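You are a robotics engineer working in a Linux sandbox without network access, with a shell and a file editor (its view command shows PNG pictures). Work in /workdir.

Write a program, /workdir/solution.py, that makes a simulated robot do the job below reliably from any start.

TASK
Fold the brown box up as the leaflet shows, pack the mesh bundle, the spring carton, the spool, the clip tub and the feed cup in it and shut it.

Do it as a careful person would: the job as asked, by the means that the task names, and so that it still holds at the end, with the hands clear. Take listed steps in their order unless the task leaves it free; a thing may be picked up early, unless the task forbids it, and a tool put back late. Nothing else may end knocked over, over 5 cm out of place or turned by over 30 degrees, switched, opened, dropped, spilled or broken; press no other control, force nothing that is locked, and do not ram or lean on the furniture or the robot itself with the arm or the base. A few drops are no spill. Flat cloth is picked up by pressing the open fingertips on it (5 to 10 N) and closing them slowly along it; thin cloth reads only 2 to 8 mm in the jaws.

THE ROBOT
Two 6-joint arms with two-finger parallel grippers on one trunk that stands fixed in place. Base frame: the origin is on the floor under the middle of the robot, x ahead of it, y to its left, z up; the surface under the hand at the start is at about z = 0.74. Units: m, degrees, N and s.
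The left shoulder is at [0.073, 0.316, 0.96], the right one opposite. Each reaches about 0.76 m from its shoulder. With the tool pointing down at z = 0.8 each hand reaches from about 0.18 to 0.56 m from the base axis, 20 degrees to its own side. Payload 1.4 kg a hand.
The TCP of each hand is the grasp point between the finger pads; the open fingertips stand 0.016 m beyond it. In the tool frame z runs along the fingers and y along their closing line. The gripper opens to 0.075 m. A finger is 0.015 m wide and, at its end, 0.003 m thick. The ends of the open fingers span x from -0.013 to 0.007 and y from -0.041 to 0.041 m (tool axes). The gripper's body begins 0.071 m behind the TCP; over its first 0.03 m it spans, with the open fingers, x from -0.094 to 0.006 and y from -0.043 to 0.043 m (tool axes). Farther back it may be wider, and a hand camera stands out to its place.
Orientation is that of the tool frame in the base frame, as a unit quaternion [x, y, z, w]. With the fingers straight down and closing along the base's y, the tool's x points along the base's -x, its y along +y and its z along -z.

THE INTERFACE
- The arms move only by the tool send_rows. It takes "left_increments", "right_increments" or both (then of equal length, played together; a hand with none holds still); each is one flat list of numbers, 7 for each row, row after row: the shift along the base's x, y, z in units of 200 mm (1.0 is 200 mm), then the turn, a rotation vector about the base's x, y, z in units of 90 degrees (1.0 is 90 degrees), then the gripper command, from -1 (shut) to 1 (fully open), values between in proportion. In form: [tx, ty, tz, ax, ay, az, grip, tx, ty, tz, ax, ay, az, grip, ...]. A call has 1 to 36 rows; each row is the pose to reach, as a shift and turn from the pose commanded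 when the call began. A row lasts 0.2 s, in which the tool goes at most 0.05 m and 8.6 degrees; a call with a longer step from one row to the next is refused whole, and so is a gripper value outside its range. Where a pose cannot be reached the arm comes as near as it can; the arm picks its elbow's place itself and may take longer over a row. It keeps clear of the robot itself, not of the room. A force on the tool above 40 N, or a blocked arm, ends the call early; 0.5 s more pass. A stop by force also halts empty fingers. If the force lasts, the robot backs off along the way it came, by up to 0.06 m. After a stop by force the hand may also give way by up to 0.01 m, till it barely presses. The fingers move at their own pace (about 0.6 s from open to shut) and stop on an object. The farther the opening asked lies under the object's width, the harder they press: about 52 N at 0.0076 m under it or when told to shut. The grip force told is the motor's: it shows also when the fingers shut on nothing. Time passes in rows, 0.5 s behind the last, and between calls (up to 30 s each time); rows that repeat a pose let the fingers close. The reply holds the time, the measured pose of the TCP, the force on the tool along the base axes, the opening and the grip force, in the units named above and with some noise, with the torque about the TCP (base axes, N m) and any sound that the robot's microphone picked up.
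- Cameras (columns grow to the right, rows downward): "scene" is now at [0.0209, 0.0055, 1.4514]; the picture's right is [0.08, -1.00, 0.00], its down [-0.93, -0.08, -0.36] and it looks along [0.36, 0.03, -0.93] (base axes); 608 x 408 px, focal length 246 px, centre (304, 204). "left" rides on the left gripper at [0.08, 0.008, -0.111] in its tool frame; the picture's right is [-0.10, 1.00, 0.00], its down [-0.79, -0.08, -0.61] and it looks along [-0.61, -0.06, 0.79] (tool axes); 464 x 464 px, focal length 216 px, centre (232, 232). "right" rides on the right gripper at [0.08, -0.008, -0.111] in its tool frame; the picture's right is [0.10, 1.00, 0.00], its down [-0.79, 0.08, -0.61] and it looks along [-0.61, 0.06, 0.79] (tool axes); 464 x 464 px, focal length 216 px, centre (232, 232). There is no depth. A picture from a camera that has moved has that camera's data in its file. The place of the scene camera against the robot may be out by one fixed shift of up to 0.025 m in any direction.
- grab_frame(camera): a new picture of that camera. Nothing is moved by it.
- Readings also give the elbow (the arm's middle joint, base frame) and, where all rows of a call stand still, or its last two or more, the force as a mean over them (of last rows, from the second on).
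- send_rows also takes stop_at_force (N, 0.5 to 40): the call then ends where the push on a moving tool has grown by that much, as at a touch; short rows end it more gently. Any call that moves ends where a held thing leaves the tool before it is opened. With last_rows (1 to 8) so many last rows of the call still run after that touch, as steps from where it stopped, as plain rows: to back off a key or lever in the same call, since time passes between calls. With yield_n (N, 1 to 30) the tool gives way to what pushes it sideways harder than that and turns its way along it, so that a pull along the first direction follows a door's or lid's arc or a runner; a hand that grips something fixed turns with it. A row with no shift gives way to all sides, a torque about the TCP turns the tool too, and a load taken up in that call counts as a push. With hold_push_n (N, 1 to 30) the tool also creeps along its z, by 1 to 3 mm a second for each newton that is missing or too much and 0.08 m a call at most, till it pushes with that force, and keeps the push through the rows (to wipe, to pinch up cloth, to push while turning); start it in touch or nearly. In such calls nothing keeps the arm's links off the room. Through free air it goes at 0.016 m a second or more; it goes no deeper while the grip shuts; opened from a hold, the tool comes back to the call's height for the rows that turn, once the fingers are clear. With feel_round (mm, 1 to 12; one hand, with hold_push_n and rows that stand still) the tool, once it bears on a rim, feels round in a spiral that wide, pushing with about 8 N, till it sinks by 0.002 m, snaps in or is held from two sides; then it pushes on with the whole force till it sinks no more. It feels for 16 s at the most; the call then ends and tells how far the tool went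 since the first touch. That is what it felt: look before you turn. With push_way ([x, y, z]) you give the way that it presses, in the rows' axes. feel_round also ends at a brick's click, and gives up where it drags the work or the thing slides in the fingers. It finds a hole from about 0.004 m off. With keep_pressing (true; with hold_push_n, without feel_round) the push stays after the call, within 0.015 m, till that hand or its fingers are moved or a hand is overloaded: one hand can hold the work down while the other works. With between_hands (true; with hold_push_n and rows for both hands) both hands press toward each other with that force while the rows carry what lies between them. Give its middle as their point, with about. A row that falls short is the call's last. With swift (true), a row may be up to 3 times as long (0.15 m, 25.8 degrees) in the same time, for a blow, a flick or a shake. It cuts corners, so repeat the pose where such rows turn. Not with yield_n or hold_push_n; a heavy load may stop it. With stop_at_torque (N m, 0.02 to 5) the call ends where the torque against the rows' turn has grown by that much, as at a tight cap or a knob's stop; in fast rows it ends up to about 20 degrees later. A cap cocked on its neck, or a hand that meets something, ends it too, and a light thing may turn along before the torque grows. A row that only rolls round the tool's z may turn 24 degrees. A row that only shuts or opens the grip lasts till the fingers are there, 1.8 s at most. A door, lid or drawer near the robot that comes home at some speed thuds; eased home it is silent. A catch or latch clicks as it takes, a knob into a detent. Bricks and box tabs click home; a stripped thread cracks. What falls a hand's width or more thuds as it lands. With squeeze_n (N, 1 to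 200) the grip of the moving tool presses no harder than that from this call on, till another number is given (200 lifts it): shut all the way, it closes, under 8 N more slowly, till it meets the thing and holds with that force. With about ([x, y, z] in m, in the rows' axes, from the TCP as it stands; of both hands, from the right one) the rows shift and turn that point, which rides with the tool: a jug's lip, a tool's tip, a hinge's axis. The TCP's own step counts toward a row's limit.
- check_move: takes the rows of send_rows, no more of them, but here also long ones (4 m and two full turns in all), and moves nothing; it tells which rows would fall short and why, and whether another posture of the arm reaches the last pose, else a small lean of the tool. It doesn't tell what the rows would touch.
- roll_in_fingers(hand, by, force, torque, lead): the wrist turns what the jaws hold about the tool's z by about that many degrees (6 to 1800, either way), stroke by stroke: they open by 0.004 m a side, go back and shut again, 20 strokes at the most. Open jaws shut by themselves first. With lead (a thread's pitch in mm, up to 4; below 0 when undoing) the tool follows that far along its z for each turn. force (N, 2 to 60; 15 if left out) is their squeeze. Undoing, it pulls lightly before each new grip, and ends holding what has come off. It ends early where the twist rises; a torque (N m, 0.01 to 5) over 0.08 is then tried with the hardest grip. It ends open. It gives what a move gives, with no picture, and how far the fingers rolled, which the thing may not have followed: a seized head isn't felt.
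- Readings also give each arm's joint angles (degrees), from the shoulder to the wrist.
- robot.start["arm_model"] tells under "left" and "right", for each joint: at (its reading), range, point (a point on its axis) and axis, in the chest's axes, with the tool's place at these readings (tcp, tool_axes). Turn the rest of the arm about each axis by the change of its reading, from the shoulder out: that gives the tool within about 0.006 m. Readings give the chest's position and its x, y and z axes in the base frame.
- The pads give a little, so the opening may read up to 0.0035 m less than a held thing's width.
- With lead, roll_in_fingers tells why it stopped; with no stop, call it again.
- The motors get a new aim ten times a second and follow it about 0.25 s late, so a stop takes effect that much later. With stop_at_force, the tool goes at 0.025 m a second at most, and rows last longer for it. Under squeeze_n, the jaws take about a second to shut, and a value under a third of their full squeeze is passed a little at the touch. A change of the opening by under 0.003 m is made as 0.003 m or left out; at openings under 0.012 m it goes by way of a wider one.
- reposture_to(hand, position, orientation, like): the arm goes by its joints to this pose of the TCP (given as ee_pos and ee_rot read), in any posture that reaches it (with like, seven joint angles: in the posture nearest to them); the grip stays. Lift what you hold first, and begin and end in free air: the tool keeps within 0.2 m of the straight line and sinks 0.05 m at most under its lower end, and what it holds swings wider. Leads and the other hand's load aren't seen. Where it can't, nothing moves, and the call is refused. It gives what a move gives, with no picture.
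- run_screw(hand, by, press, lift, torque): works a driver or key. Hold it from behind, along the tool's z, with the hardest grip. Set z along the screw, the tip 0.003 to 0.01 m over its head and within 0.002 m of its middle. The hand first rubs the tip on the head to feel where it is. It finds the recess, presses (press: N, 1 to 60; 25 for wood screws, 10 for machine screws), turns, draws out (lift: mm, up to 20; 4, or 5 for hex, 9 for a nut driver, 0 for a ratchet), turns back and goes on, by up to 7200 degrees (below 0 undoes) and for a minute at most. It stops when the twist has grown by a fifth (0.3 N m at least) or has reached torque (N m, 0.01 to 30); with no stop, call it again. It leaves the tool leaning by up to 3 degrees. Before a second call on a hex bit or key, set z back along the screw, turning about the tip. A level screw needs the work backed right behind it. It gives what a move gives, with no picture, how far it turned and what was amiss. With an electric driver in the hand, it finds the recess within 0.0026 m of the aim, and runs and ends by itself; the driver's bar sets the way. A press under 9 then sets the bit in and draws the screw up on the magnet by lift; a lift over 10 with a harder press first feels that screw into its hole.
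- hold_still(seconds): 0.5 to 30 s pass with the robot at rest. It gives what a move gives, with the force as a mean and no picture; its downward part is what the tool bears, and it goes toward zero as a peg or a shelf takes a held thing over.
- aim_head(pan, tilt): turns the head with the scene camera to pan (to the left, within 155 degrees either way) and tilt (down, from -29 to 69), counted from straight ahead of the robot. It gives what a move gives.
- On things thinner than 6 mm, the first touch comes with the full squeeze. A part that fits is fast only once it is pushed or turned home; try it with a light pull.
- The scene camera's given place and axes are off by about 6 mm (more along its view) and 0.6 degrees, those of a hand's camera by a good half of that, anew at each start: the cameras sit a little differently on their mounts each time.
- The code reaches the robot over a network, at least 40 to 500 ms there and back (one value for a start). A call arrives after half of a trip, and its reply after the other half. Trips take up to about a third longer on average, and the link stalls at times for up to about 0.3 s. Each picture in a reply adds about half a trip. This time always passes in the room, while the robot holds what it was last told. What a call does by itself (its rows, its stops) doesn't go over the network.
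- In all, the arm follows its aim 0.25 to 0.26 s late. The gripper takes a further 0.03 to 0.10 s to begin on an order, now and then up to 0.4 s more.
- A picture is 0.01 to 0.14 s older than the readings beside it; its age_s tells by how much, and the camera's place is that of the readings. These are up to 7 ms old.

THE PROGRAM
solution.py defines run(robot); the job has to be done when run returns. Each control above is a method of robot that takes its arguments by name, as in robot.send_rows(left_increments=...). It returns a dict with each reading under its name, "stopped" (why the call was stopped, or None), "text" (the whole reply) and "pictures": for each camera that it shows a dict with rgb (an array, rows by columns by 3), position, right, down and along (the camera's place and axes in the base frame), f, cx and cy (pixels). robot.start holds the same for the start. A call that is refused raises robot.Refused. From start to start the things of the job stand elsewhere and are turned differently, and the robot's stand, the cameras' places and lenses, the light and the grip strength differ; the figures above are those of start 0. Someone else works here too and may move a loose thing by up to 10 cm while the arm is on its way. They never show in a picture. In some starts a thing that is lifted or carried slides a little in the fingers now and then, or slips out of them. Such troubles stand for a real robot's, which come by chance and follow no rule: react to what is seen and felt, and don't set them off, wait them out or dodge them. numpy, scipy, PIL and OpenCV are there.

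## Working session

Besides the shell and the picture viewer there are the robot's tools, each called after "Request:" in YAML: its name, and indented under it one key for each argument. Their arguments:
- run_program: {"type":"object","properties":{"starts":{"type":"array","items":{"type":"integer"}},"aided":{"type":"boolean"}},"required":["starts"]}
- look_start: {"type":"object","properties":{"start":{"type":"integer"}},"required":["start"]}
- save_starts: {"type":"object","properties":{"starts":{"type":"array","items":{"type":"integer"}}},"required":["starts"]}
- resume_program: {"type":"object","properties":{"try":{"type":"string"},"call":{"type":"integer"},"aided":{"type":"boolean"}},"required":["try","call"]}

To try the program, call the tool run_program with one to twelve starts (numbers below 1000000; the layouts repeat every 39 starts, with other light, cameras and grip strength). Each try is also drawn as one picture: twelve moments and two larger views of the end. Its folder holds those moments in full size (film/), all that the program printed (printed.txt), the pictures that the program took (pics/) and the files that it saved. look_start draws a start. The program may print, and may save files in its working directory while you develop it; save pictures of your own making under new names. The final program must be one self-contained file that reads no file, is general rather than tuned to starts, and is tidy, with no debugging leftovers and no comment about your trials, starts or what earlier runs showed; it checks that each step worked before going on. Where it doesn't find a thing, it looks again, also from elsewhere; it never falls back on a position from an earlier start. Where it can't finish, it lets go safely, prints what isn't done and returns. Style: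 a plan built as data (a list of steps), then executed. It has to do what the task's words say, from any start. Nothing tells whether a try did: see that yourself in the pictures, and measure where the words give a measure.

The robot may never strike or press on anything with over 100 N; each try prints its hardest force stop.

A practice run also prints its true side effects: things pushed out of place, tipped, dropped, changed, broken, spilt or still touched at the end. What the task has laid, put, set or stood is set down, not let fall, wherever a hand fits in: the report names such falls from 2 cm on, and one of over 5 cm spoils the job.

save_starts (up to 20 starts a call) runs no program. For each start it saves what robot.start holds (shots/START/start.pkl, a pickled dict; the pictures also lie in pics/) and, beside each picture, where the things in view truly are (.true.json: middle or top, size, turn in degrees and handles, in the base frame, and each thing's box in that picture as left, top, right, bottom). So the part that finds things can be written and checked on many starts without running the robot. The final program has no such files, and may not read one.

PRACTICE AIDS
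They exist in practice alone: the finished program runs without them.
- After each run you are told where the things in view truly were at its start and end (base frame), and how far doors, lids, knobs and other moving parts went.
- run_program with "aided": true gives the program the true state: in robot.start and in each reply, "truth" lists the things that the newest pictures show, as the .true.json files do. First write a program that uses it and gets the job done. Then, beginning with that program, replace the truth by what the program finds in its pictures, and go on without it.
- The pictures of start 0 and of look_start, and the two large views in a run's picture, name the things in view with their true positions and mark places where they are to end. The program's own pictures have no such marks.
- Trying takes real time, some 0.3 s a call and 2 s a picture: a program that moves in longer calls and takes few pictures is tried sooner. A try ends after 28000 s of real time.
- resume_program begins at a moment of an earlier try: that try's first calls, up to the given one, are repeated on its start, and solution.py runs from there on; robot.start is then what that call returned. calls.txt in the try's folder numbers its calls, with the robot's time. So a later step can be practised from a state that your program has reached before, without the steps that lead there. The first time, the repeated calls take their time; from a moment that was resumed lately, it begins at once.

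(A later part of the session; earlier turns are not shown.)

```bash
cd /workdir; cat src/30_moves.py src/35_handle.py
```

```text
# ---------------------------------------------------------------- common moves

HOME = {h: pose([0.235, 0.365 * SIDE[h], 1.07], rot(Y, -25) @ DOWN) for h in HANDS}


def tool_at(tip, R):
    return pose(tip - R @ TIP, R)


def wrench_at(T, point, force):
    return np.r_[force, np.cross(point - apply(T, TIP), force)]


def hand_for(rig, y):
    """The hand on the side of the box's lid (y > 0) or of its front."""
    return 'left' if y * rig.box()[1, 1] > 0 else 'right'


def headroom(rig):
    """A height at which the fingertips pass over the box."""
    return max(0.085, 0.04 + max(corners[:, 2].max() for corners in panel_corners(rig.state[FOLDS])))


def park(rig, *hands):
    for h in hands:
        if np.linalg.norm(twist_to(rig.goal[h], HOME[h])) > 0.001:
            rig.travel(h, HOME[h], headroom(rig) if h == hand_for(rig, 1) else 0.1)


def withdraw(rig, h, far=0.08):
    """Take the load off a hand and draw it back along its fingers."""
    T = rig.goal[h]
    rig.go(h, T, shifted(T, 0.006 * Z), shifted(T, 0.01 * Z - far * T[:3, 2]), loose=True)


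def leaning(rig, y, lean):
    """The hand leaning toward the box's lid (y > 0) or front, with its camera toward the robot."""
    across = rig.box()[:3, 0]
    return rot(across, -lean * np.sign(y)) @ axes(-Z, -np.sign(across[0]) * across)


def bear_down(rig, h, T, opening, force):
    park(rig, OTHER[h])
    rig.travel(h, shifted(T, 0.012 * Z), 0.09, opening)
    rig.go(h, T, T, push=[np.zeros(3), -force * Z], step=0.006)


def pin_lid(rig):
    """Hold the flat lid down with the shut fingers."""
    bear_down(rig, hand_for(rig, 1), tool_at(apply(rig.box(), [0, 0.22, 0]), leaning(rig, 1, 35)), 0.0, 20)


def hold_base(rig, y, lean, force):
    """Hold the base down with the open fingers, leaning away from the other hand."""
    box = rig.box()
    R = box[:3, :3] @ rot(X, -lean * np.sign(y)) @ axes(-Z, np.sign(y) * Y)
    bear_down(rig, hand_for(rig, y), tool_at(apply(box, [0, y, 0]), R), 0.075, force)


def observe(rig, camera, *loose):
    """Bring the estimate of the box up to date; loose is as for fit_box."""
    rig.doubt(BOX, [0.003, 0.003, 0.02])
    rig.doubt([HINGE[name] for name in HINGE if rig.angle(name) > 3 and name not in rig.fixed], 0.03)
    rig.doubt([HINGE[name] for name, _, _ in loose], 0.5)
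    shot = rig.look(camera)
    if fit_box(rig, shot, loose):
        return
    rig.doubt(BOX, [0.05, 0.05, 0.3])
    wide = shot if camera == 'scene' else rig.look('scene')
    before, rig.state[BOX] = rig.state[BOX].copy(), match_box(rig, wide, 0.13, np.arange(-40, 41, 2))
    found = fit_box(rig, wide, loose)
    if not found:
        rig.state[BOX] = before
    if not (camera != 'scene' and fit_box(rig, shot, loose) or found):
        raise Failed('the box is not to be made out')


# ---------------------------------------------------------------- looking round

def find_blank(rig):
    """Move the arms out of view, and find the blank and the table's edge."""
    rig.follow({h: [HOME[h]] for h in HANDS}, step=0.04)
    rig.take(rig.robot.aim_head(pan=0, tilt=62))
    shot = rig.look('scene')
    rig.state[BOX] = 0.42, 0.05, 0
    rig.state[BOX] = match_box(rig, shot, 0.3, np.r_[-60:61:3, 120:241:3])
    if not fit_box(rig, shot):
        raise Failed('the blank is not to be made out')
    find_table(rig, shot)


def calibrate(rig, h):
    """Look at the blank from several sides, to learn where this hand truly is."""
    s, fitted = SIDE[h], 0
    rig.look(h)
    middle = np.r_[np.clip(rig.state[BOX][0], 0.35, 0.46), rig.state[BOX][1], TABLE]
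    for shift, yaw, lean in (((-0.04, 0.06, 0.15), 45, (0, -10)), ((-0.03, 0.02, 0.08), 90, (-20, 0)), ((-0.05, -0.04, 0.08), 10, (-25, 0)),
                             ((0, 0, 0.08), 50, (10, -25)), ((-0.05, 0.05, 0.07), 110, (0, 0))):
        T = pose(middle + np.multiply(shift, [1, s, 1]), turn(np.radians([lean[0] * s, lean[1], 0])) @ rot(Z, -s * yaw) @ DOWN)
        while rig.arm[h].room([T]) < 3 and T[0, 3] > 0.25:
            T = shifted(T, 0.01 * unit((rig.arm[h].points[0] - T[:3, 3]) * [1, 1, 0]))
        rig.travel(h, T, 0.07)
        shot = rig.look(h)
        fitted += fitted > 0 and fit_box(rig, shot) or fit_box(rig, shot, (), match_box(rig, shot, 0.12, np.arange(-12, 13, 1.5)))
    park(rig, h)
    if fitted < 4:
        observe(rig, 'scene')
        raise Failed('the %s hand does not see the blank well' % h)


def facing(rig):
    """1 when the lid lies to the robot's left, else -1."""
    return 1 if np.cos(rig.state[BOX][2]) > 0 else -1


def named(rig, name):
    """The panel that 'near' or 'far' in its name stands for."""
    near, far = HANDS[::facing(rig)]
    return name.replace('near', near).replace('far', far)


def work_place(rig):
    """Where both hands can best work on the blank. It stays short of the leaflet, with room for a finger
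    beyond the far side or wing while that is the next to be folded."""
    toward, rim = facing(rig), np.vstack(panel_corners(rig.state[FOLDS]))
    if rig.angle(named(rig, 'far side')) < 45:
        rim = np.vstack([rim, [toward * 0.148, 0, 0]])
    elif rig.angle('front wall') > 80 and rig.angle(named(rig, 'far lid wing')) < 45:
        rim = np.vstack([rim, [toward * 0.135, 0.215, 0]])
    across = 0.25 * rig.middle - 0.11 * toward
    x, y = toward * rim[:, 0], toward * rim[:, 1] + across
    foot, skew, right, left = rig.leaflet
    room = foot + skew * y - x - 0.005 + np.maximum(0, np.maximum(right - y, y - left) - 0.03)
    return np.array([min(max(0.39, rig.edge + 0.103), room.min()), across, np.pi * (toward < 0)])


def packing_place(rig):
    return np.array([min(max(0.33, rig.edge + 0.078), work_place(rig)[0]), 0.3 * rig.middle, work_place(rig)[2]])


def way_to(rig, place):
    """The box's places on a slide to this one; it turns about the middle of the blank."""
    start, middle = rig.state[BOX], np.array([0, 0.075, 0])
    ends = apply(flat_pose(start), middle), apply(flat_pose(place), middle)
    yaws = start[2] + np.linspace(0, 1, 8) * ((place[2] - start[2] + np.pi) % (2 * np.pi) - np.pi)
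    return np.array([np.r_[(point - turn(yaw * Z) @ middle)[:2], yaw] for point, yaw in zip(np.linspace(*ends, 8), yaws)])


def is_at(rig, place, within):
    way = way_to(rig, place)
    return np.linalg.norm((way[-1] - way[0]) * [1, 1, 0.15 * (rig.angle('back wall') < 10)]) < within


def drag_box(rig, place):
    """Slide the box under the shut fingers of one hand, or of both where it has to turn."""
    def path(h, y, lean, yaw):
        boxes = [flat_pose(p) for p in way_to(rig, place)]
        tip = apply(boxes[4], [0, y, 0])
        hold = inv(boxes[4]) @ tool_at(tip, rot(np.cross(tip - rig.arm[h].points[0], Z), lean) @ rot(Z, yaw) @ DOWN)
        return [box @ hold for box in boxes]

    def ease(h, *hold):
        mine = path(h, *hold)
        gaps = [500 * rig.gap(h, [mine[k]], path(other, *its)[k]) for other, its in holds.items() for k in (0, -1)]
        return min([12, rig.arm[h].room(mine), 500 * rig.clearance(h, mine)] + gaps)
    flat, holds = rig.angle('back wall') < 10, {}
    if flat and abs(way_to(rig, place)[-1, 2] - rig.state[BOX][2]) > 0.055:
        force, choices = 12, [[(hand_for(rig, y), y) for y in ys] for ys in ((0.24, 0.19), (-0.04, -0.01))]
    else:
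        place = np.r_[place[:2], rig.state[BOX][2]]
        force, choices = 15, [[(h, y) for y in ((0.02, 0.2) if flat else (-0.01,)) for h in HANDS]]
    for spots in choices:
        h, *hold = max([(*spot, lean, yaw) for spot in spots for lean in (10, 0, 22, 35) for yaw in (0, 40, -40, 80, -80)], key=lambda c: ease(*c))
        holds[h] = hold
    park(rig, *[h for h in HANDS if h not in holds or len(holds) > 1])
    for h in holds:
        rig.travel(h, shifted(path(h, *holds[h])[0], 0.06 * Z), headroom(rig), 0.075)
        if h == next(iter(holds)):
            observe(rig, h)
    paths = {h: path(h, *holds[h]) for h in holds}
    rig.follow({h: [shifted(paths[h][0], 0.012 * Z)] for h in holds}, dict.fromkeys(holds, 0.0), rest=2)
    rig.follow({h: paths[h][:1] * 2 for h in holds}, pushes=dict.fromkeys(holds, [np.zeros(3), -force * Z]), step=0.006)
    friction = dict.fromkeys(holds, 0.25 * force)

    def left_to(h, k):
        return (apply(paths[h][k], TIP) - apply(rig.tool(h), TIP)) * [1, 1, 0]
    for k in (1, 2, 3, 4, 5, 6, 7, 7, 7):
        ways = {h: left_to(h, k) / max(0.004, np.linalg.norm(left_to(h, k))) for h in holds}
        if max(np.linalg.norm(left_to(h, k)) for h in holds) > 0.003:
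            rig.follow({h: [rig.goal[h], paths[h][k]] for h in holds}, pushes={h: friction[h] * ways[h] - force * Z for h in holds}, step=0.012)
            friction = {h: np.clip(friction[h] + 150 * left_to(h, k) @ ways[h], 1, 0.55 * force) for h in holds}
    whole = way_to(rig, place)[-1] - rig.state[BOX]
    rig.state[BOX] += whole - np.mean([left_to(h, 7) for h in holds], 0)
    rig.doubt(BOX, 0.005 + 0.2 * abs(whole))
    rig.follow({h: [rig.tool(h)] for h in holds}, pushes=dict.fromkeys(holds, -force * Z), rest=0, step=0.006)
    rig.follow({h: [rig.goal[h], shifted(rig.goal[h], 0.006 * Z), shifted(rig.goal[h], 0.06 * Z)] for h in holds})
    park(rig, *HANDS)
    observe(rig, 'scene')


def slide_box(rig, where):
    """Bring the box to the place that where tells."""
    for within in (0.013, 0.013, 0.018):
        if not is_at(rig, where(rig), within):
            drag_box(rig, where(rig))
    if not is_at(rig, where(rig), 0.028):
        raise Failed('the box does not follow')


# ---------------------------------------------------------------- handling the things

SEEN = 0.66         # how well a thing must show to be believed
PAD = np.array([0, 0, 0.008])
BERTHS = {'spring carton': (0.043, -0.036), 'mesh bundle': (-0.0385, -0.036),       # from the middle of the box, base axes
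          'clip tub': (0.0535, 0.036), 'feed cup': (0.0, 0.036), 'spool': (-0.0535, 0.036)}


def find_things(rig, names=THINGS):
    """Look for these things from the head, and with the hands for those that it does not show."""
    park(rig, *HANDS)
    views = [('scene', None)] + [(h, pose([x, SIDE[h] * y + rig.middle, 0.94], rot(Y, -15) @ DOWN)) for y in (0.42, 0.22) for x in (0.3, 0.45) for h in HANDS]
    missing = set(names)
    for camera, T in views:
        if T is not None:
            rig.travel(camera, T, 0.2)
        shot = rig.look(camera)
        for name in sorted(missing):
            place, shows = find_thing(rig, shot, THINGS[name], np.array([0.45, rig.middle]), 0.6)
            if shows > SEEN:
                rig.places[name] = place
                missing.remove(name)
        if T is not None:
            park(rig, camera)
        if not missing:
            return
    raise Failed('not found: ' + ', '.join(sorted(missing)))


def survey(rig):
    park(rig, *HANDS)
    find_table(rig, rig.look('scene'))
    find_things(rig)


def floor_at(rig, place):
    return CARD if (abs(apply(inv(rig.box()), [*place[:2], TABLE])[:2]) < 0.085).all() else 0.0


def hand_at(place):
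    return 'left' if place[1] > 0 else 'right'


def grasp_pose(rig, place, yaw, lean):
    """The hand round a thing, with its camera toward this yaw, leaning to the camera's side."""
    R = axes(-Z, [*polar(yaw), 0]) @ rot(Y, -lean)
    return pose(np.r_[place[:2], TABLE + floor_at(rig, place) + 0.014 + 0.00006 * abs(lean)] - R @ PAD, R)


def finger_room(rig, thing, T, opening):
    """How far the open fingers stay from the other things."""
    fingers = apply(T, [(x, s * (opening / 2 + 0.004), 0) for x in (0.007, -0.008, -0.02) for s in (1, -1)])[:, :2]
    rims = [np.float32(THINGS[name].outline(place)[:, :2]) for name, place in rig.places.items() if name != thing.name]
    return min([0.02] + [-cv2.pointPolygonTest(rim, tuple(point), True) - 0.004 for rim in rims for point in fingers])


def best_grasp(rig, h, thing, place, leans=(0, 12, -12, 24, -24, 35, 44, 51), yaws=None):
    """The most upright grasp that leaves room: (ease, lean, yaw)."""
    if yaws is None:
        yaws = np.arange(0, 360, 15) if thing.round else np.degrees(place[2]) + np.array([0, 180])
    best = (-np.inf,)
    for lean in leans:
        for yaw in yaws:
            T = grasp_pose(rig, place, yaw, lean)
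            path = [T, shifted(T, 0.06 * Z - 0.04 * T[:3, 2] * (lean > 30))]
            ease = min(10, rig.arm[h].room(path), 3 + 500 * rig.clearance(h, path), 1 + 1000 * finger_room(rig, thing, T, thing.width + 0.02))
            best = max(best, (ease - 0.01 * abs(rig.arm[h].posture(T)[0][5]), lean, yaw))
        if best[0] > 2:
            break
    return best


def pick(rig, h, thing, height, leans):
    """Look at a thing from near and take it. Tells the lean of the grasp, and the hand's pose relative to the thing."""
    place, boxed = rig.places[thing.name], floor_at(rig, rig.places[thing.name]) > 0
    yaws = np.degrees(rig.state[BOX][2]) + np.array([0, 180]) if boxed and thing.round else None
    opening = min(0.075, thing.width + (0.012 if boxed else 0.026))
    for _ in range(3):
        ease, lean, yaw = best_grasp(rig, h, thing, place, leans, yaws)
        if ease < -8:
            raise Failed('no way to take the ' + thing.name)
        T = grasp_pose(rig, place, yaw, lean)
        rig.travel(h, shifted(T, 0.065 * Z - 0.04 * T[:3, 2] * (lean > 30)), height, 0.075)
        seen, shows = find_thing(rig, rig.look(h), thing, place, 0.13, floor_at(rig, place))
        if shows < SEEN:
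            find_things(rig, [thing.name])
            seen = rig.places[thing.name]
        turned = (seen[2] - place[2] + np.pi / 2) % np.pi - np.pi / 2
        near = shows >= SEEN and np.linalg.norm(seen[:2] - place[:2]) < 0.02 and abs(turned) < 0.3
        place = rig.places[thing.name] = seen
        if near:
            break
    else:
        raise Failed('the %s is not to be made out' % thing.name)
    yaw += np.degrees(turned)
    T = grasp_pose(rig, place, yaw, lean)
    rig.go(h, shifted(T, 0.04 * Z), T, grip=opening, step=0.012)
    rig.settle(h, 0.002)
    rig.go(h, T, grip=0.0, squeeze_n=thing.squeeze, rest=7)
    hold = inv(flat_pose([*place[:2], np.radians(yaw)])) @ shifted(rig.tool(h), -floor_at(rig, place) * Z)
    hold[1, 3] = 0
    if not holds(rig, h, thing):
        release(rig, h, 0.075)
        raise Failed('the %s is not in the fingers' % thing.name)
    return lean, hold


def holds(rig, h, thing):
    return -0.009 < rig.width(h) - thing.width < 0.006


def release(rig, h, opening):
    T = rig.goal[h]
    rig.go(h, T, grip=opening, rest=2, squeeze_n=200, loose=True)
    rig.go(h, shifted(T, 0.045 * Z), shifted(T, 0.075 * Z), grip=[opening, 0.075], step=0.012, loose=True)


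def carry(rig, h, thing, hold, place, height):
    rig.travel(h, shifted(flat_pose(place) @ hold, 0.06 * Z), height, step=0.03)
    if not holds(rig, h, thing):
        rig.go(h, rig.goal[h], grip=0.075, squeeze_n=200, loose=True)
        find_things(rig, [thing.name])
        raise Failed('the %s slipped out' % thing.name)


def set_down(rig, h, thing, hold, place):
    T = shifted(flat_pose(place) @ hold, floor_at(rig, place) * Z)
    rig.go(h, shifted(T, 0.048 * Z), step=0.012, loose=True)
    rig.settle(h, 0.0015)
    rig.go(h, shifted(T, 0.01 * Z), T, push=[np.zeros(3), -2 * Z], step=0.008, loose=True)
    rig.go(h, rig.tool(h), rest=0, loose=True)
    release(rig, h, thing.width + 0.009)
    seen, shows = find_thing(rig, rig.look(h), thing, place, 0.06, floor_at(rig, place))
    rig.places[thing.name] = seen
    if shows < SEEN:
        find_things(rig, [thing.name])


def in_the_way(rig, thing, place, margin=0.0):
    """Whether a thing would be in the way of the blank or the hands."""
    work, rim = work_place(rig), thing.outline(place)
    zones = [(p, 0.15, -0.19, 0.34) for p in way_to(rig, work)] + [(work, 0.17, -0.245, 0.44), (packing_place(rig), 0.17, -0.2, 0.29)]
    return any((abs(apply(inv(flat_pose(p)), rim)[:, :2] - [0, (front + back) / 2]) < np.array([side, (back - front) / 2]) + margin).all(1).any()
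               for p, side, front, back in zones)


def spare_spot(rig, h, thing, leans):
    """A free spot at the side, from which the thing can be taken with the hand upright."""
    points, _, bare = bare_table(rig, rig.look('scene'))
    free = cv2.distanceTransform((bare & (points[..., 0] > max(0.2, rig.edge))).astype('u1'), cv2.DIST_L2, 5) * 0.004
    spots = points[::3, ::3][(free[::3, ::3] > thing.radius + 0.008) & (SIDE[h] * points[::3, ::3, 1] > 0.25)][:, :2]
    for name, place in rig.places.items():
        if name != thing.name:
            spots = spots[np.linalg.norm(spots - place[:2], axis=1) > thing.radius + THINGS[name].radius + 0.015]
    for spot in sorted(spots, key=lambda spot: np.linalg.norm((spot - [0.42, 0.38 * SIDE[h] + 0.25 * rig.middle]) * [0.6, 1])):
        place = np.r_[spot, np.pi]
        if not in_the_way(rig, thing, place, 0.008) and all(best_grasp(rig, h, thing, place, [lean], [180])[0] > 4 for lean in leans):
            return place
    raise Failed('no spot for the ' + thing.name)


def is_ready(rig, name, leans):
    thing, place = THINGS[name], rig.places[name]
    return (best_grasp(rig, hand_at(place), thing, place, leans)[0] > 1
            and (rig.angle('back wall') > 15 or not in_the_way(rig, thing, place)))


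def rake(rig, h, thing):
    """Draw a thing that is too far off to be grasped nearer, with the fingertips on its top."""
    def way(lean, swing, side):
        top = np.r_[rig.places[thing.name][:2], TABLE + thing.height]
        out = unit((top - rig.arm[h].points[0]) * [1, 1, 0])
        across = rot(Z, swing) @ np.cross(Z, out)
        R = rot(across, -lean) @ axes(-Z, side * across)
        return [tool_at(top + shift, R) for shift in (0.04 * Z - 0.05 * out, 0.015 * Z, 0 * Z, -0.08 * out, 0.05 * Z - 0.13 * out)]
    best = max([(lean, swing, side) for lean in (45, 55, 62) for swing in (0, 15, -15, 30, -30) for side in (1, -1)], key=lambda c: rig.ease(h, way(*c)))
    rig.travel(h, way(*best)[0], 0.1, 0.075)
    seen, shows = find_thing(rig, rig.look(h), thing, rig.places[thing.name], 0.13)
    if shows > SEEN:
        rig.places[thing.name] = seen
    _, over, on, near, away = way(*best)
    rig.go(h, over, grip=0.0, step=0.012, rest=2)
    rig.settle(h, 0.002)
    rig.go(h, on, on, near, push=[np.zeros(3), -5 * Z, -5 * Z], step=0.008, rest=2)
    rig.go(h, near, shifted(near, 0.015 * Z), away, step=0.012)
    find_things(rig, [thing.name])


def put_aside(rig, name, leans=(0,)):
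    """Move a thing that is in the way, or awkward to take at these leans, to a spot at the side."""
    if is_ready(rig, name, leans):
        return
    thing, h = THINGS[name], hand_at(rig.places[name])
    park(rig, *HANDS)
    for _ in range(3):
        ease, lean, _ = best_grasp(rig, h, thing, rig.places[name])
        if ease > 0 or np.linalg.norm(rig.places[name][:2] - rig.arm[h].points[0][:2]) < 0.5:
            break
        rake(rig, h, thing)
    spot = spare_spot(rig, h, thing, {0, lean, *leans})
    _, hold = pick(rig, h, thing, headroom(rig), [lean])
    carry(rig, h, thing, hold, spot, headroom(rig))
    set_down(rig, h, thing, hold, spot)
    if not is_ready(rig, name, leans):
        raise Failed('the %s is still in the way' % name)


def berth(rig, name):
    """Where a thing goes in the box."""
    box = rig.box()
    way = np.sign(box[0, 0])
    return np.r_[apply(box, [way * BERTHS[name][0], way * BERTHS[name][1] + 0.0035, 0])[:2], rig.state[BOX][2] + np.pi * (way > 0)]


def is_packed(rig, name):
    rim = apply(inv(rig.box()), THINGS[name].outline(rig.places[name]))
    miss = abs(rig.places[name] - berth(rig, name))
    return abs(rim[:, 0]).max() < 0.0835 and -0.072 < rim[:, 1].min() and rim[:, 1].max() < 0.08 and miss[0] < 0.006 and miss[1] < 0.01


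def pack(rig, name):
    thing, h = THINGS[name], 'right' if name in ('spring carton', 'feed cup') else 'left'
    park(rig, OTHER[h])
    height = headroom(rig) + 0.01 if h == hand_for(rig, 1) else 0.09
    lean = max((0, 10, 20), key=lambda lean: min(12, rig.arm[h].room([shifted(grasp_pose(rig, berth(rig, name), 180, lean), z * Z) for z in (0, 0.08)])) - 0.01 * lean)
    if not floor_at(rig, rig.places[name]):
        put_aside(rig, name, [lean])
    _, hold = pick(rig, h, thing, height, [lean])
    carry(rig, h, thing, hold, berth(rig, name), height)
    observe(rig, h)
    set_down(rig, h, thing, hold, berth(rig, name))
    if not is_packed(rig, name):
        raise Failed('the %s is not in its place' % name)
```

```bash
cd /workdir; cat src/60_lid.py src/70_plan.py
```

```text
LID_LOOSE = (('back wall', 0, 92), ('lid', 0, 95))
HORN = 0.007        # opening of the jaws that guide the flap


class Lid(End):
    def __init__(self, rig):
        super().__init__(rig, 1, ('back wall', 'lid', 'lid flap'))
        rig.worked.add('lid')

    def lift(self):
        """Pinch the flap and lift the lid by it, far enough to start the back wall's crease."""
        rig, h = self.rig, self.hand

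        def at(rise):
            lid = min(0.4 * rise, 11)
            return self.tool(apply(self.frames(rise - lid, lid, rig.angle('lid flap'))[2], [0, 0.305, CARD / 2]),
                             rise + rig.angle('lid flap') - 90 - min(3, 0.1 * rise))
        self.pinch(lambda: at(rig.angle('back wall') + rig.angle('lid')), 0.03)
        path = [at(rise) for rise in np.linspace(rig.angle('back wall') + rig.angle('lid'), 44, 9)]
        path = [T for T in path if rig.arm[h].room([T]) > 0]
        rig.go(h, *path[1:], push=[1.5 * -T[:3, 2] for T in path[1:]], step=0.015, rest=2, loose=True)
        rig.go(h, *path[-2:2:-1], step=0.015, rest=0, loose=True)
        rig.go(h, path[3], grip=0.03, rest=3, loose=True)
        withdraw(rig, h, 0.05)

    def behind(self, wall, lid, along, lean):
        """The shut fingers on the lid's outer face, so far from its crease."""
        return self.tool(apply(self.frames(wall, lid, 90)[1], [0, 0.1297 + along, -0.003]), lean)

    def push_up(self):
        """Get under the lid's end. Tells the way on from there till the back wall stands, and the lid's fold by then."""
        rig, first, lid = self.rig, self.rig.angle('back wall') - 5, self.rig.angle('lid')
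        last = np.clip(4 + 1.5 * lid, 4, 58)
        path = [self.behind(wall, np.interp(wall, [first, 90], [lid, last]), 0.14, np.interp(wall + lid, [10, 28], [-60, -50]))
                for wall in np.linspace(first, 90, 10)]
        path = [shifted(T, max(0, TABLE + 0.0035 - apply(T, TIP)[2]) * Z) for T in path]
        rig.travel(self.hand, shifted(path[0], 0.038 * self.out), headroom(rig), 0.0)
        rig.go(self.hand, path[0], step=0.012)
        return path[1:], last

    def stand(self):
        path = self.push_up()[0] + [self.behind(90, 10, 0.14, -48)]
        self.rig.go(self.hand, *path, step=0.02, rest=2)
        self.rig.go(self.hand, *path[-2:0:-1], shifted(path[1], 0.05 * self.out), step=0.02)

    def over(self, lid):
        """The pose that holds the lid at this fold."""
        return self.behind(90, lid, np.interp(lid, [0, 45, 72], [0.14, 0.135, 0.115]), np.interp(lid, [0, 76], [-50, -40]))

    def fold_held(self):
        """The lid's fold, by where the fingers on it are."""
        _, y, z = apply(inv(self.rig.box()) @ self.rig.tool(self.hand), TIP) - [0, 0.0867, 0.049]
        return np.degrees(np.arctan2(-y, z))

    def pin(self):
        """Hold the box down by the top of its front wall, with the outer finger of the other hand; the inner one
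        stands just inside the wall. Tells the point of touch."""
        rig, other, R = self.rig, OTHER[self.hand], leaning(self.rig, -1, 38)
        inward = (HORN / 2 + 0.003) * rot(self.axis, 38) @ self.out

        def at(height):
            return tool_at(apply(rig.box(), [0, -0.0855, height]) + inward, R)
        rig.travel(other, at(0.073), 0.1, HORN)
        observe(rig, other)
        rig.go(other, at(0.052), step=0.012)
        rig.settle(other)
        rig.go(other, *[at(0.0445)] * 2, push=[np.zeros(3), -16 * Z], step=0.004, loose=True)
        touch = apply(rig.tool(other), TIP) - inward
        if touch[2] < TABLE + 0.033:
            raise Failed('the finger missed the front wall')
        return touch

    def tuck(self, touch):
        """Stand the pinning hand up, so that its inner finger bends the flap in, and lower the lid along it.
        Tells whether the flap went into the box."""
        rig, h, other = self.rig, self.hand, OTHER[self.hand]
        pinned = rig.tool(other)
        for rise, lid, force in ((14, 63, 1.5), (24, 67, 2), (24, 73, 3), (21, 77, 4.5), (16, 80, 6), (10, 83, 6), (0, 83, 3)):
            T = about(touch, self.axis, -rise) @ pinned
            rig.follow({h: [self.over(lid)], other: [T]}, pushes={h: -force * Z, other: wrench_at(T, touch, -13 * Z)}, step=0.005, loose=True)
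        return self.fold_held() > 80

    def bring_over(self):
        """Swing the lid over and tuck its flap in."""
        rig, h = self.rig, self.hand
        touch = self.pin()
        path, lid = self.push_up()
        path += [self.over(fold) for fold in np.linspace(lid, 62, 2 + int((62 - lid) / 7))[1:]]
        rig.force_along(h, path, 0.0, TIP, most=4)
        rig.expect({'back wall': 50, 'lid': 50})
        if not self.tuck(touch):
            rig.go(h, self.over(50), self.over(25), self.behind(55, 30, 0.15, -50))
            raise Failed('the flap has not gone in')
        withdraw(rig, OTHER[h], 0.04)

    def press(self):
        rig, h = self.rig, self.hand
        for force in (4, 10):
            rig.go(h, self.over(90), push=-force * Z, step=0.005)
        rig.go(h, rig.goal[h], shifted(rig.goal[h], 0.02 * Z), step=0.006)
        rig.go(h, shifted(rig.goal[h], 0.06 * Z))


def raise_back(rig):
    """Crease the back wall and leave it and the lid half raised."""
    lid = Lid(rig)
    hold_base(rig, -0.03, 25, 18)
    for act in (Lid.lift, Lid.lift, Lid.stand):
        if rig.angle('back wall') + 0.8 * rig.angle('lid') < (25 if act is Lid.stand else 4):
            act(lid)
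            rig.expect({'back wall': 38 if act is Lid.stand else 10})
            park(rig, lid.hand)
            observe(rig, 'scene', ('back wall', 0, 60))
    withdraw(rig, OTHER[lid.hand])
    if rig.angle('back wall') < 25:
        raise Failed('the back wall stays down')


def shut_lid(rig):
    lid = Lid(rig)
    park(rig, *HANDS)
    if rig.angle('back wall') + rig.angle('lid') < 168:
        lid.bring_over()
    else:
        rig.travel(lid.hand, lid.over(68), 0.13, 0.0)
    lid.press()
    park(rig, *HANDS)
    rig.expect({'back wall': 90, 'lid': 91})
    observe(rig, 'scene', *LID_LOOSE)
    if rig.angle('back wall') < 80 or rig.angle('back wall') + rig.angle('lid') < 174:
        raise Failed('the lid is not down')


# ---------------------------------------------------------------- the plan

PLAN = [
    ('find the blank', find_blank),
    *[('calibrate the %s hand' % h, calibrate, h) for h in HANDS],
    ('survey the table', survey),
    *[('get the %s out of the way' % name, put_aside, name) for name in THINGS],
    ('square the blank', slide_box, work_place),
    ('start the inner wall\'s crease', break_inner_crease),
    *[('fold the %s up' % name, fold_panel, name, 83, 153) for name in ('far side', 'near side')],
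    ('square the blank', slide_box, work_place),
    ('turn the front ears in', fold_ears, 'front', 77, 160, 0.008),
    ('crease the inner wall', crease_inner_wall),
    *[('straighten the %s' % name, straighten_side, name) for name in ('far side', 'near side')],
    ('raise the front wall', raise_front),
    ('roll the inner wall over and lock its tabs', lock_front),
    ('square the box', slide_box, work_place),
    ('turn the back ears in', fold_ears, 'back', 85, 165, 0.026),
    *[('fold the %s' % name, fold_panel, name, 86, 165) for name in ('far lid wing', 'near lid wing')],
    ('fold the lid flap', fold_panel, 'lid flap', 60, 128),
    ('raise the back wall', raise_back),
    ('bring the box between the hands', slide_box, packing_place),
    *[('pack the %s' % name, pack, name) for name in BERTHS],
    ('shut the lid', shut_lid)]
TRIES = 4


def let_go(rig):
    """Free both hands from whatever they touch and take them out of the way."""
    for h in sorted(HANDS, key=lambda h: rig.push[h].any()) * 2:
        with contextlib.suppress(Failed, rig.robot.Refused):
            if rig.goal[h][2, 3] < TABLE + 0.09:
                opening = min(0.075, rig.width(h) + 0.03) if rig.width(h) > 0.0015 or not rig.push[h].any() else 0.0
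                rig.go(h, rig.goal[h], grip=opening, push=rig.push[h], squeeze_n=200, rest=3, loose=True)
                rig.go(h, rig.goal[h], shifted(rig.goal[h], 0.06 * Z), step=0.012, loose=True)
            park(rig, h)


def execute(rig, plan):
    for k, (text, action, *arguments) in enumerate(plan):
        for attempt in range(TRIES):
            try:
                if attempt:
                    let_go(rig)
                    if rig.places:
                        observe(rig, 'scene', *LID_LOOSE * ('lid' in rig.worked))
                action(rig, *arguments)
                break
            except (Failed, rig.robot.Refused) as trouble:
                print('%s: %s' % (text, trouble))
        else:
            let_go(rig)
            print('Not done: ' + '; '.join(step[0] for step in plan[k:]))
            return


def run(robot):
    execute(Rig(robot), PLAN)
```

```bash
cd /workdir; cat src/40_fold.py src/45_ears.py src/50_front.py
```

```text
# ---------------------------------------------------------------- folding

GRIP = 4700         # newtons a metre of asked opening
NAIL = 0.0025       # thickness of a fingertip


def outer_face(fold, radius):
    """A point on the underside of a folded panel, outward and upward from the top of its crease."""
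    return radius * polar(fold) + CARD / 2 * (polar(fold - 90) - [0, 1])


class Straddle:
    """One hand astride a crease that lies on the table: its inner finger holds the blank down
    while its outer finger works the panel."""

    def __init__(self, rig, name, along=0.0):
        self.rig, self.name, self.panel, self.along, self.drift = rig, name, PANELS[name], along, 0.0
        self.length, choices = self.panel.length, []
        for self.hand in HANDS:
            for self.way in (1, -1):
                self.aim_at(0.02)
                path = [self.pose(lean, 0.045) for lean in (0, 20, 40)]
                choices.append((rig.arm[self.hand].room(path), self.hand, self.way))
        _, self.hand, self.way = max(choices)

    def aim_at(self, inside):
        """Choose the inner fingertip's place, so far inside the crease."""
        box = self.rig.box()
        self.out, self.axis = box[:3, :3] @ self.panel.out, box[:3, :3] @ self.panel.axis
        self.anchor = apply(box, self.panel.crease) - (inside + self.drift) * self.out + self.along * self.way * self.axis
        self.upright = axes(-Z, self.way * self.axis) @ rot(Y, -4)

    def pose(self, lean, opening, height=0.0):
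        """The hand leaning inward, with its inner fingertip over the anchor."""
        R = rot(self.axis, lean) @ self.upright
        return pose(self.anchor + height * Z + self.reach(lean, opening / 2) - R @ TIP, R)

    def reach(self, lean, distance):
        return distance * rot(self.axis, lean) @ self.out

    def press(self, lean, opening, force, moment=0.0):
        return np.r_[-force * Z, np.cross(self.reach(lean, opening / 2), force * Z) + moment * self.axis]

    def hover(self):
        """Go over the crease and look how far the panel is folded."""
        self.aim_at(0.02)
        self.rig.travel(self.hand, self.pose(0, 0.06, 0.07), 0.085, 0.075)
        observe(self.rig, self.hand, *[(self.name, 0, 100)] * (self.name in self.rig.worked))
        self.rig.worked.add(self.name)
        return self.rig.angle(self.name)

    def land(self, inside, opening, within):
        """Set one fingertip on the blank and one on the table. Tells the lean that this takes."""
        rig, h, lean = self.rig, self.hand, -np.degrees(CARD / opening)
        for again in range(3):
            if again:
                rig.go(h, shifted(rig.goal[h], 0.01 * Z))
            self.aim_at(inside)
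            rig.go(h, self.pose(lean, opening, max(0.008, apply(rig.goal[h], TIP)[2] - TABLE)), self.pose(lean, opening, 0.008), grip=opening)
            rig.settle(h)
            rig.go(h, *[self.pose(lean, opening)] * 2, push=[np.zeros(3), -18 * Z], step=0.004)
            tip = apply(rig.tool(h), TIP) - self.reach(lean, opening / 2)
            miss = (tip - self.anchor) @ self.out - self.drift
            self.anchor, self.upright = tip, rot(self.axis, -lean) @ rig.tool(h)[:3, :3]
            self.drift += 0.8 * miss
            if abs(miss) < within:
                break
        return lean

    def most_lean(self, least):
        return max([least] + [lean for lean in (32, 36, 40) if self.rig.arm[self.hand].room([self.pose(lean, self.length)]) > 8])

    def play(self, steps):
        """Go through (lean, opening, squeeze, moment, force) steps with the inner finger pressed down.
        If the arm is stopped, the stroke ends there."""
        with contextlib.suppress(Failed):
            self.rig.go(self.hand, *[self.pose(*s[:2]) for s in steps], grip=[s[1] - s[2] for s in steps],
                        push=[self.press(s[0], s[1], s[4], s[3]) for s in steps], step=0.02, rest=2, loose=True, squeeze_n=200)

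    def let_go(self, lean, opening):
        """Open the jaws and stand the hand up with the blank still held; then take the load off."""
        rig, h = self.rig, self.hand
        steps = [(lean, width) for width in np.linspace(rig.width(h), opening, 4)[1:]] + [(lean / 2, opening), (0, opening)]
        self.play([(*step, 0, 0, 15) for step in steps])
        rig.go(h, rig.goal[h], shifted(rig.goal[h], 0.012 * Z), rest=0)

    def rock(self, angle, inside):
        """With the inner finger so far inside the crease, squeeze the panel's edge and lean the hand over,
        so that the edge rides up on the outer finger."""
        rig, h, flat = self.rig, self.hand, angle < 5
        edge = outer_face(angle, self.length)[0]
        first = self.land(0.007, edge + 0.017, 0.003) - 0.6 * flat
        self.anchor, span = self.anchor + (0.007 - inside) * self.out, inside + edge
        rig.go(h, self.pose(first, span), push=self.press(first, span, 7), rest=0)
        rig.go(h, self.pose(first, span), push=self.press(first, span, 7), grip=span - 0.001, rest=4, loose=True)
        self.anchor = apply(rig.tool(h), TIP) - self.reach(first, rig.width(h) / 2)
        force = 27 if flat else 25
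        rig.go(h, self.pose(first, span), push=self.press(first, span, force + 1), rest=0, loose=True)
        rig.go(h, self.pose(first, span), push=rig.push[h], grip=span - 0.014, squeeze_n=23 if flat else 19, rest=5, loose=True)
        span, most = rig.width(h), self.most_lean(28)
        asked = span - rig.reply[h + '_grasp_force'] / GRIP
        leans = np.linspace(first, most, 20)
        self.play([(lean, opening, opening - asked, 0.15 * (lean > first), force - 0.13 * lean)
                   for lean, opening in zip(leans, span - 0.003 * (leans / 40) ** 2)])
        self.let_go(most, edge + 0.017)

    def wind(self, angle, target):
        """Close the jaws on a raised panel, so that it slides up, and bear down on it with the outer finger."""
        length, radius = self.length, 0.77 * self.length
        lean = self.land(min(0.068 - outer_face(angle, length)[0], 0.054), 0.075, 0.004)
        self.rig.go(self.hand, self.pose(lean, 0.075), push=self.press(lean, 0.075, 20), rest=0)
        heel = np.array([(apply(self.rig.box(), self.panel.crease) - self.anchor) @ self.out + NAIL, 0])
        steps, most = [], min(self.most_lean(34), bearing(outer_face(125, radius) + heel))
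        for fold in np.r_[np.arange(angle + 6, min(target, 125), 6), np.arange(125, target + 1, 4)]:
            tip = outer_face(fold, radius) + heel
            lean = np.interp(fold, [max(62, angle), 115], [0, most]) if fold < 125 else min(most, bearing(tip))
            if fold - lean < 90:
                opening = (outer_face(fold, length) + heel) @ polar(lean)
            else:
                opening = tip @ polar(fold - 90) / (polar(lean) @ polar(fold - 90))
            steps.append((lean, opening - NAIL, np.interp(fold, [125, 145], [0.001, 0.002]), np.interp(fold, [115, 128, 145], [0.1, 0, -0.35]),
                          np.interp(fold, [60, 80, 120, 140], [24, 20, 20, 27])))
        self.play(steps)
        self.let_go(min(25, lean), 0.075)


def fold_panel(rig, name, rest, over):
    """Fold a panel over, to so many degrees, until it stands at rest degrees by itself."""
    slide_box(rig, work_place)
    grip = Straddle(rig, named(rig, name))
    park(rig, OTHER[grip.hand])
    angle, before, winds, winding = grip.hover(), -np.inf, 0, False
    for stroke in range(11):
        if angle >= rest - 1.5 * winds:
            return
        if stroke == 10:
            raise Failed('the %s stands at %d degrees' % (name, angle))
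        stuck = angle < before + 2
        winding = angle > 45 or (not winding and angle > 22 if stuck else angle > 29)
        if winding:
            grip.wind(angle, over + 2 * winds)
            winds += angle > 58
        else:
            grip.rock(angle, 0.003)
        before, angle = angle, grip.hover()


def break_inner_crease(rig):
    """Start the fold between the front wall's top and the inner wall, while the hand has room for it."""
    grip = Straddle(rig, 'inner wall', 0.022)
    park(rig, OTHER[grip.hand])
    for _ in range(6):
        angle = grip.hover()
        if angle >= 19:
            return
        grip.rock(angle, 0.001)
    raise Failed('the inner wall stays flat')


def straighten_side(rig, name):
    """Press a side up again that has sagged."""
    grip = Straddle(rig, named(rig, name))
    park(rig, OTHER[grip.hand])
    grip.wind(grip.hover(), 98)
    if grip.hover() < 74:
        raise Failed('the %s stands at %d degrees' % (name, rig.angle(grip.name)))


def sweep_ear(rig, h, name, target, height):
    """Sweep an ear inward with the shut fingers."""
    panel = PANELS[name]
    sense = -np.sign(panel.crease[0] * panel.out[1])

    def arc(lean, yaw):
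        box = rig.box()
        hinge, out = apply(box, [np.sign(panel.crease[0]) * 0.0925, panel.crease[1], height]), box[:3, :3] @ panel.out
        rays = [rot(Z, -sense * fold) @ out for fold in np.linspace(rig.angle(name) - 24, target - 7, 12)]
        R = rot(np.cross(hinge - rig.arm[h].points[0], Z), lean)
        return [tool_at(hinge + 0.036 * ray, R @ rot(ray, -12 * sense * (lean == 0)) @ rot(Z, yaw) @ axes(-Z, -out)) for ray in rays]
    way = max([(lean, yaw) for lean in (0, 12, 22) for yaw in (0, 25, -25, 50, -50, 75, -75)], key=lambda way: rig.ease(h, arc(*way)))
    rig.travel(h, shifted(arc(*way)[0], (0.06 - height) * Z), 0.085, 0.0)
    observe(rig, h, (name, -10, 110))
    path = arc(*way)
    rig.go(h, shifted(path[0], (0.06 - height) * Z), path[0])
    rig.force_along(h, path[1:] + path[-1:], 0.0, TIP, most=5)
    rig.go(h, *path[-2:-7:-2], shifted(path[-6], (0.075 - height) * Z))
    rig.go(h, rig.goal[h], grip=0.075, rest=2)
    rig.expect({name: 80})
    observe(rig, h, (name, -10, 110))


def fold_ears(rig, end, rest, target, height):
    """Hold the lid down and turn both ears at one end of the box inward."""
    h, names = hand_for(rig, -1), [side + ' ' + end + ' ear' for side in HANDS]
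    pin_lid(rig)
    for name in names:
        for more in (0, 6, 10):
            if rig.angle(name) < rest:
                sweep_ear(rig, h, name, target + more, height)
    withdraw(rig, OTHER[h])
    if min(map(rig.angle, names)) < rest - 3:
        raise Failed('the %s ears spring back' % end)


LOCKED = {'front wall': 89.4, 'wall top': 79.5, 'inner wall': 99.5,
          'left side': 88.7, 'right side': 88.7, 'left front ear': 90, 'right front ear': 90}


class End:
    """The hand that works on the chain of three panels at the box's front or back, with its camera toward the robot."""

    def __init__(self, rig, y, names):
        self.rig, self.hand, self.y, self.names = rig, hand_for(rig, y), y, names

    @property
    def out(self):
        return self.y * self.rig.box()[:3, 1]

    @property
    def axis(self):
        return self.y * self.rig.box()[:3, 0]

    @property
    def upright(self):
        return leaning(self.rig, self.y, 0)

    def frames(self, *angles):
        """The three panels' frames at these folds."""
        folds, index = self.rig.state[FOLDS].copy(), [NAMES.index(name) for name in self.names]
        folds[np.subtract(index, 1)] = np.radians(angles)
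        return self.rig.box() @ panel_frames(folds)[index]

    def tool(self, tip, lean, aside=0.0):
        """The hand leaning inward, with the middle between its fingertips so far outward from a point."""
        R = rot(self.axis, lean)
        return tool_at(tip + aside * R @ self.out, R @ self.upright)

    def pinch(self, where, opening, *loose, dip=0):
        """Look, then go over a panel's free edge to the pose that where tells, and shut the jaws.
        The way in is flatter than the fingers by dip degrees."""
        rig, h = self.rig, self.hand
        rig.travel(h, shifted(where(), -0.045 * where()[:3, 2]), 0.1, 0.06)
        observe(rig, h, *loose)
        T = where()
        outside = shifted(T, -0.04 * rot(self.axis, -dip) @ T[:3, 2])
        rig.go(h, outside, grip=opening, step=0.012)
        rig.go(h, T, step=0.012)
        rig.settle(h, 0.002, 2)
        rig.go(h, T, grip=0.0, rest=4)

    def play(self, steps):
        for T, opening, push in steps:
            self.rig.go(self.hand, T, grip=opening, push=push, step=0.01, loose=True)


class Front(End):
    def __init__(self, rig):
        super().__init__(rig, -1, ('front wall', 'wall top', 'inner wall'))

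    def crease(self):
        """Pinch the inner wall, press its crease on the table and turn it far over."""
        rig, h = self.rig, self.hand

        def step(fold):
            frame, aside = self.frames(0, rig.angle('wall top'), fold - rig.angle('wall top'))[2], 0.027 * self.upright[:, 0]
            T = self.tool(apply(frame, [0, -0.156, CARD / 2]) + aside, fold - 90)
            push = wrench_at(T, apply(frame, PANELS['inner wall'].crease) + aside, -18 * Z)
            return T, 0.0, push + np.r_[0, 0, 0, 0.17 * self.axis * (fold > 43)]

        def first():
            return max(42, rig.angle('wall top') + rig.angle('inner wall'))
        self.pinch(lambda: step(first())[0], 0.028, ('inner wall', 0, 90), dip=min(42, 1.7 * (first() - rig.angle('inner wall'))))
        steps = [step(fold) for fold in np.linspace(first(), 132, 9)]
        self.play(steps + [(step(98)[0], 0.0, np.zeros(6)), (step(87)[0], 0.03, np.zeros(6))])
        rig.go(h, shifted(rig.goal[h], 0.06 * Z), shifted(rig.goal[h], 0.065 * Z), grip=[0.03, 0.075], rest=2)
        observe(rig, h, ('inner wall', 0, 100))

    def lift(self):
        """Pinch the inner wall and lift the front wall by it."""
        rig, h = self.rig, self.hand

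        def step(wall):
            top, rise = rig.angle('wall top'), rig.angle('wall top') + rig.angle('inner wall') - 90
            lean = np.interp(wall, [0, 46], [rise, min(16, rise + 46)])
            frames = self.frames(wall, top, lean + 90 - wall - top)
            T = self.tool(apply(frames[2], [0, -0.156, CARD / 2]), lean)
            return T, 0.0, wrench_at(T, apply(frames[2], PANELS['inner wall'].crease), 4.5 * frames[0][:3, 2] * (wall > 0))
        self.pinch(lambda: step(rig.angle('front wall'))[0], 0.03)
        steps = [step(wall) for wall in np.linspace(rig.angle('front wall'), 46, 6)]
        self.play(steps + [(step(28)[0], 0.0, np.zeros(6)), (step(28)[0], 0.045, np.zeros(6))])
        rig.go(h, shifted(rig.goal[h], 0.05 * Z), shifted(rig.goal[h], 0.06 * Z), grip=[0.045, 0.075], rest=2)
        observe(rig, h, ('front wall', 0, 50))

    def roll(self):
        """Push the front wall up with one finger, and roll the inner wall over it with the other."""
        rig, h = self.rig, self.hand
        line, steps, aside = self.upright.T @ self.out, [], 0.05 * self.upright[:, 0]
        for wall in np.r_[np.arange(rig.angle('front wall') - 4, 86, 7), 89]:
            outer = apply(self.frames(wall, 0, 0)[0], [0, np.interp(wall, [30, 80], [-0.1235, -0.117]), -0.002]) + aside
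            steps.append((self.tool(outer, np.interp(wall, [35, 80], [-48, -62]), -0.0375), 0.075))
        steps += [(self.tool(outer, -62, -w / 2), w) for w in (0.068, 0.061, 0.054, 0.047)]
        for inner in np.arange(54, 178, 8):
            top = 1.8 * max(0, inner - 135)
            tip = apply(self.frames(89, top, inner - top)[2], [0, -0.165, -0.001]) + aside
            lean = min(-2, -np.degrees(np.arctan2((tip - outer)[2], (outer - tip) @ self.out)))
            opening = (outer - tip) @ self.out / np.cos(np.radians(lean))
            steps.append((self.tool(tip, lean, opening / 2), opening))
        path, grips = zip(*steps)
        rig.travel(h, shifted(path[0], 0.04 * self.out + 0.012 * Z), 0.12, 0.075)
        rig.go(h, path[0], step=0.01)
        rig.force_along(h, path[1:], grips[1:], [TIP + w / 2 * line for w in grips[1:]])
        for opening in (0.009, 0.006, 0.003):
            rig.go(h, rig.goal[h], grip=opening, rest=3, loose=True)

    def seat(self):
        """Clamp the doubled wall low down, and press its top with the edge of the gripper's body till the tabs click.
        The creases give slowly, so the last presses are held for some seconds."""
        rig, h, heard = self.rig, self.hand, self.rig.clicks

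        def at(height, opening, pitch):
            T = self.tool(apply(rig.box(), [0, -0.0885, height]) + 0.05 * self.upright[:, 0], 0, -opening / 2)
            return about(apply(T, TIP), T[:3, 1], pitch) @ T
        now = apply(rig.tool(h), TIP)[2] - TABLE
        for opening, height, pitch in ((0.013, 0.028, 3), (0.016, 0.02, 6), (0.019, 0.012, 9), (0.019, 0.012, 12)):
            rig.go(h, at(min(now, height), opening, pitch), grip=opening, push=-3 * Z, step=0.005, loose=True)
        for opening in (0.012, 0.005, 0.0085):
            rig.go(h, at(0.012, max(opening, 0.01), 12), grip=opening, push=-3 * Z, step=0.005, rest=3, loose=True)
        now = apply(rig.tool(h), TIP)[2] - TABLE
        touch = np.degrees(np.arccos((0.0485 - now) / 0.129)) - 48
        for pitch, force in [(-7, 3), (-3, 3), (0, 4)] + [(1, force) for force in (10, 16, 22, 25, 27, 28, 28, 28, 29, 29, 30, 31, 31)]:
            if rig.clicks >= heard + 2:
                break
            T = at(now, 0.01, touch + pitch)
            with contextlib.suppress(Failed):
                rig.go(h, T, push=wrench_at(T, apply(T, [-0.094, 0, -0.071]), -force * Z), step=0.01, rest=30 if force > 27 else 2, loose=True)
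        T = at(now, 0.01, 15)
        rig.go(h, T, step=0.01, loose=True)
        rig.go(h, T, shifted(T, 0.06 * Z), shifted(T, 0.07 * Z), grip=[0.03, 0.03, 0.075], step=0.015, rest=2, loose=True)


def crease_inner_wall(rig):
    pin_lid(rig)
    Front(rig).crease()
    withdraw(rig, hand_for(rig, 1))
    if rig.angle('inner wall') < 58:
        raise Failed('the inner wall springs back')


def raise_front(rig):
    hold_base(rig, 0.04, 33, 23)
    for _ in range(3):
        if rig.angle('front wall') < 14:
            Front(rig).lift()
    if rig.angle('front wall') < 14:
        raise Failed('the front wall stays flat')


def lock_front(rig):
    if not rig.push[hand_for(rig, 1)].any():
        observe(rig, 'scene', ('front wall', 10, 92), ('wall top', 0, 85), ('inner wall', 55, 105))
        if rig.angle('front wall') > 75:
            return rig.fix(LOCKED)
        hold_base(rig, 0.04, 33, 23)
    front, heard = Front(rig), rig.clicks
    front.roll()
    front.seat()
    rig.expect(LOCKED if rig.clicks > heard else {'front wall': 50, 'wall top': 25, 'inner wall': 72})
    observe(rig, front.hand, ('front wall', 20, 92))
    withdraw(rig, OTHER[front.hand])
    if rig.angle('front wall') < 72:
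        raise Failed('the tabs have not caught')
    rig.fix(LOCKED)
```

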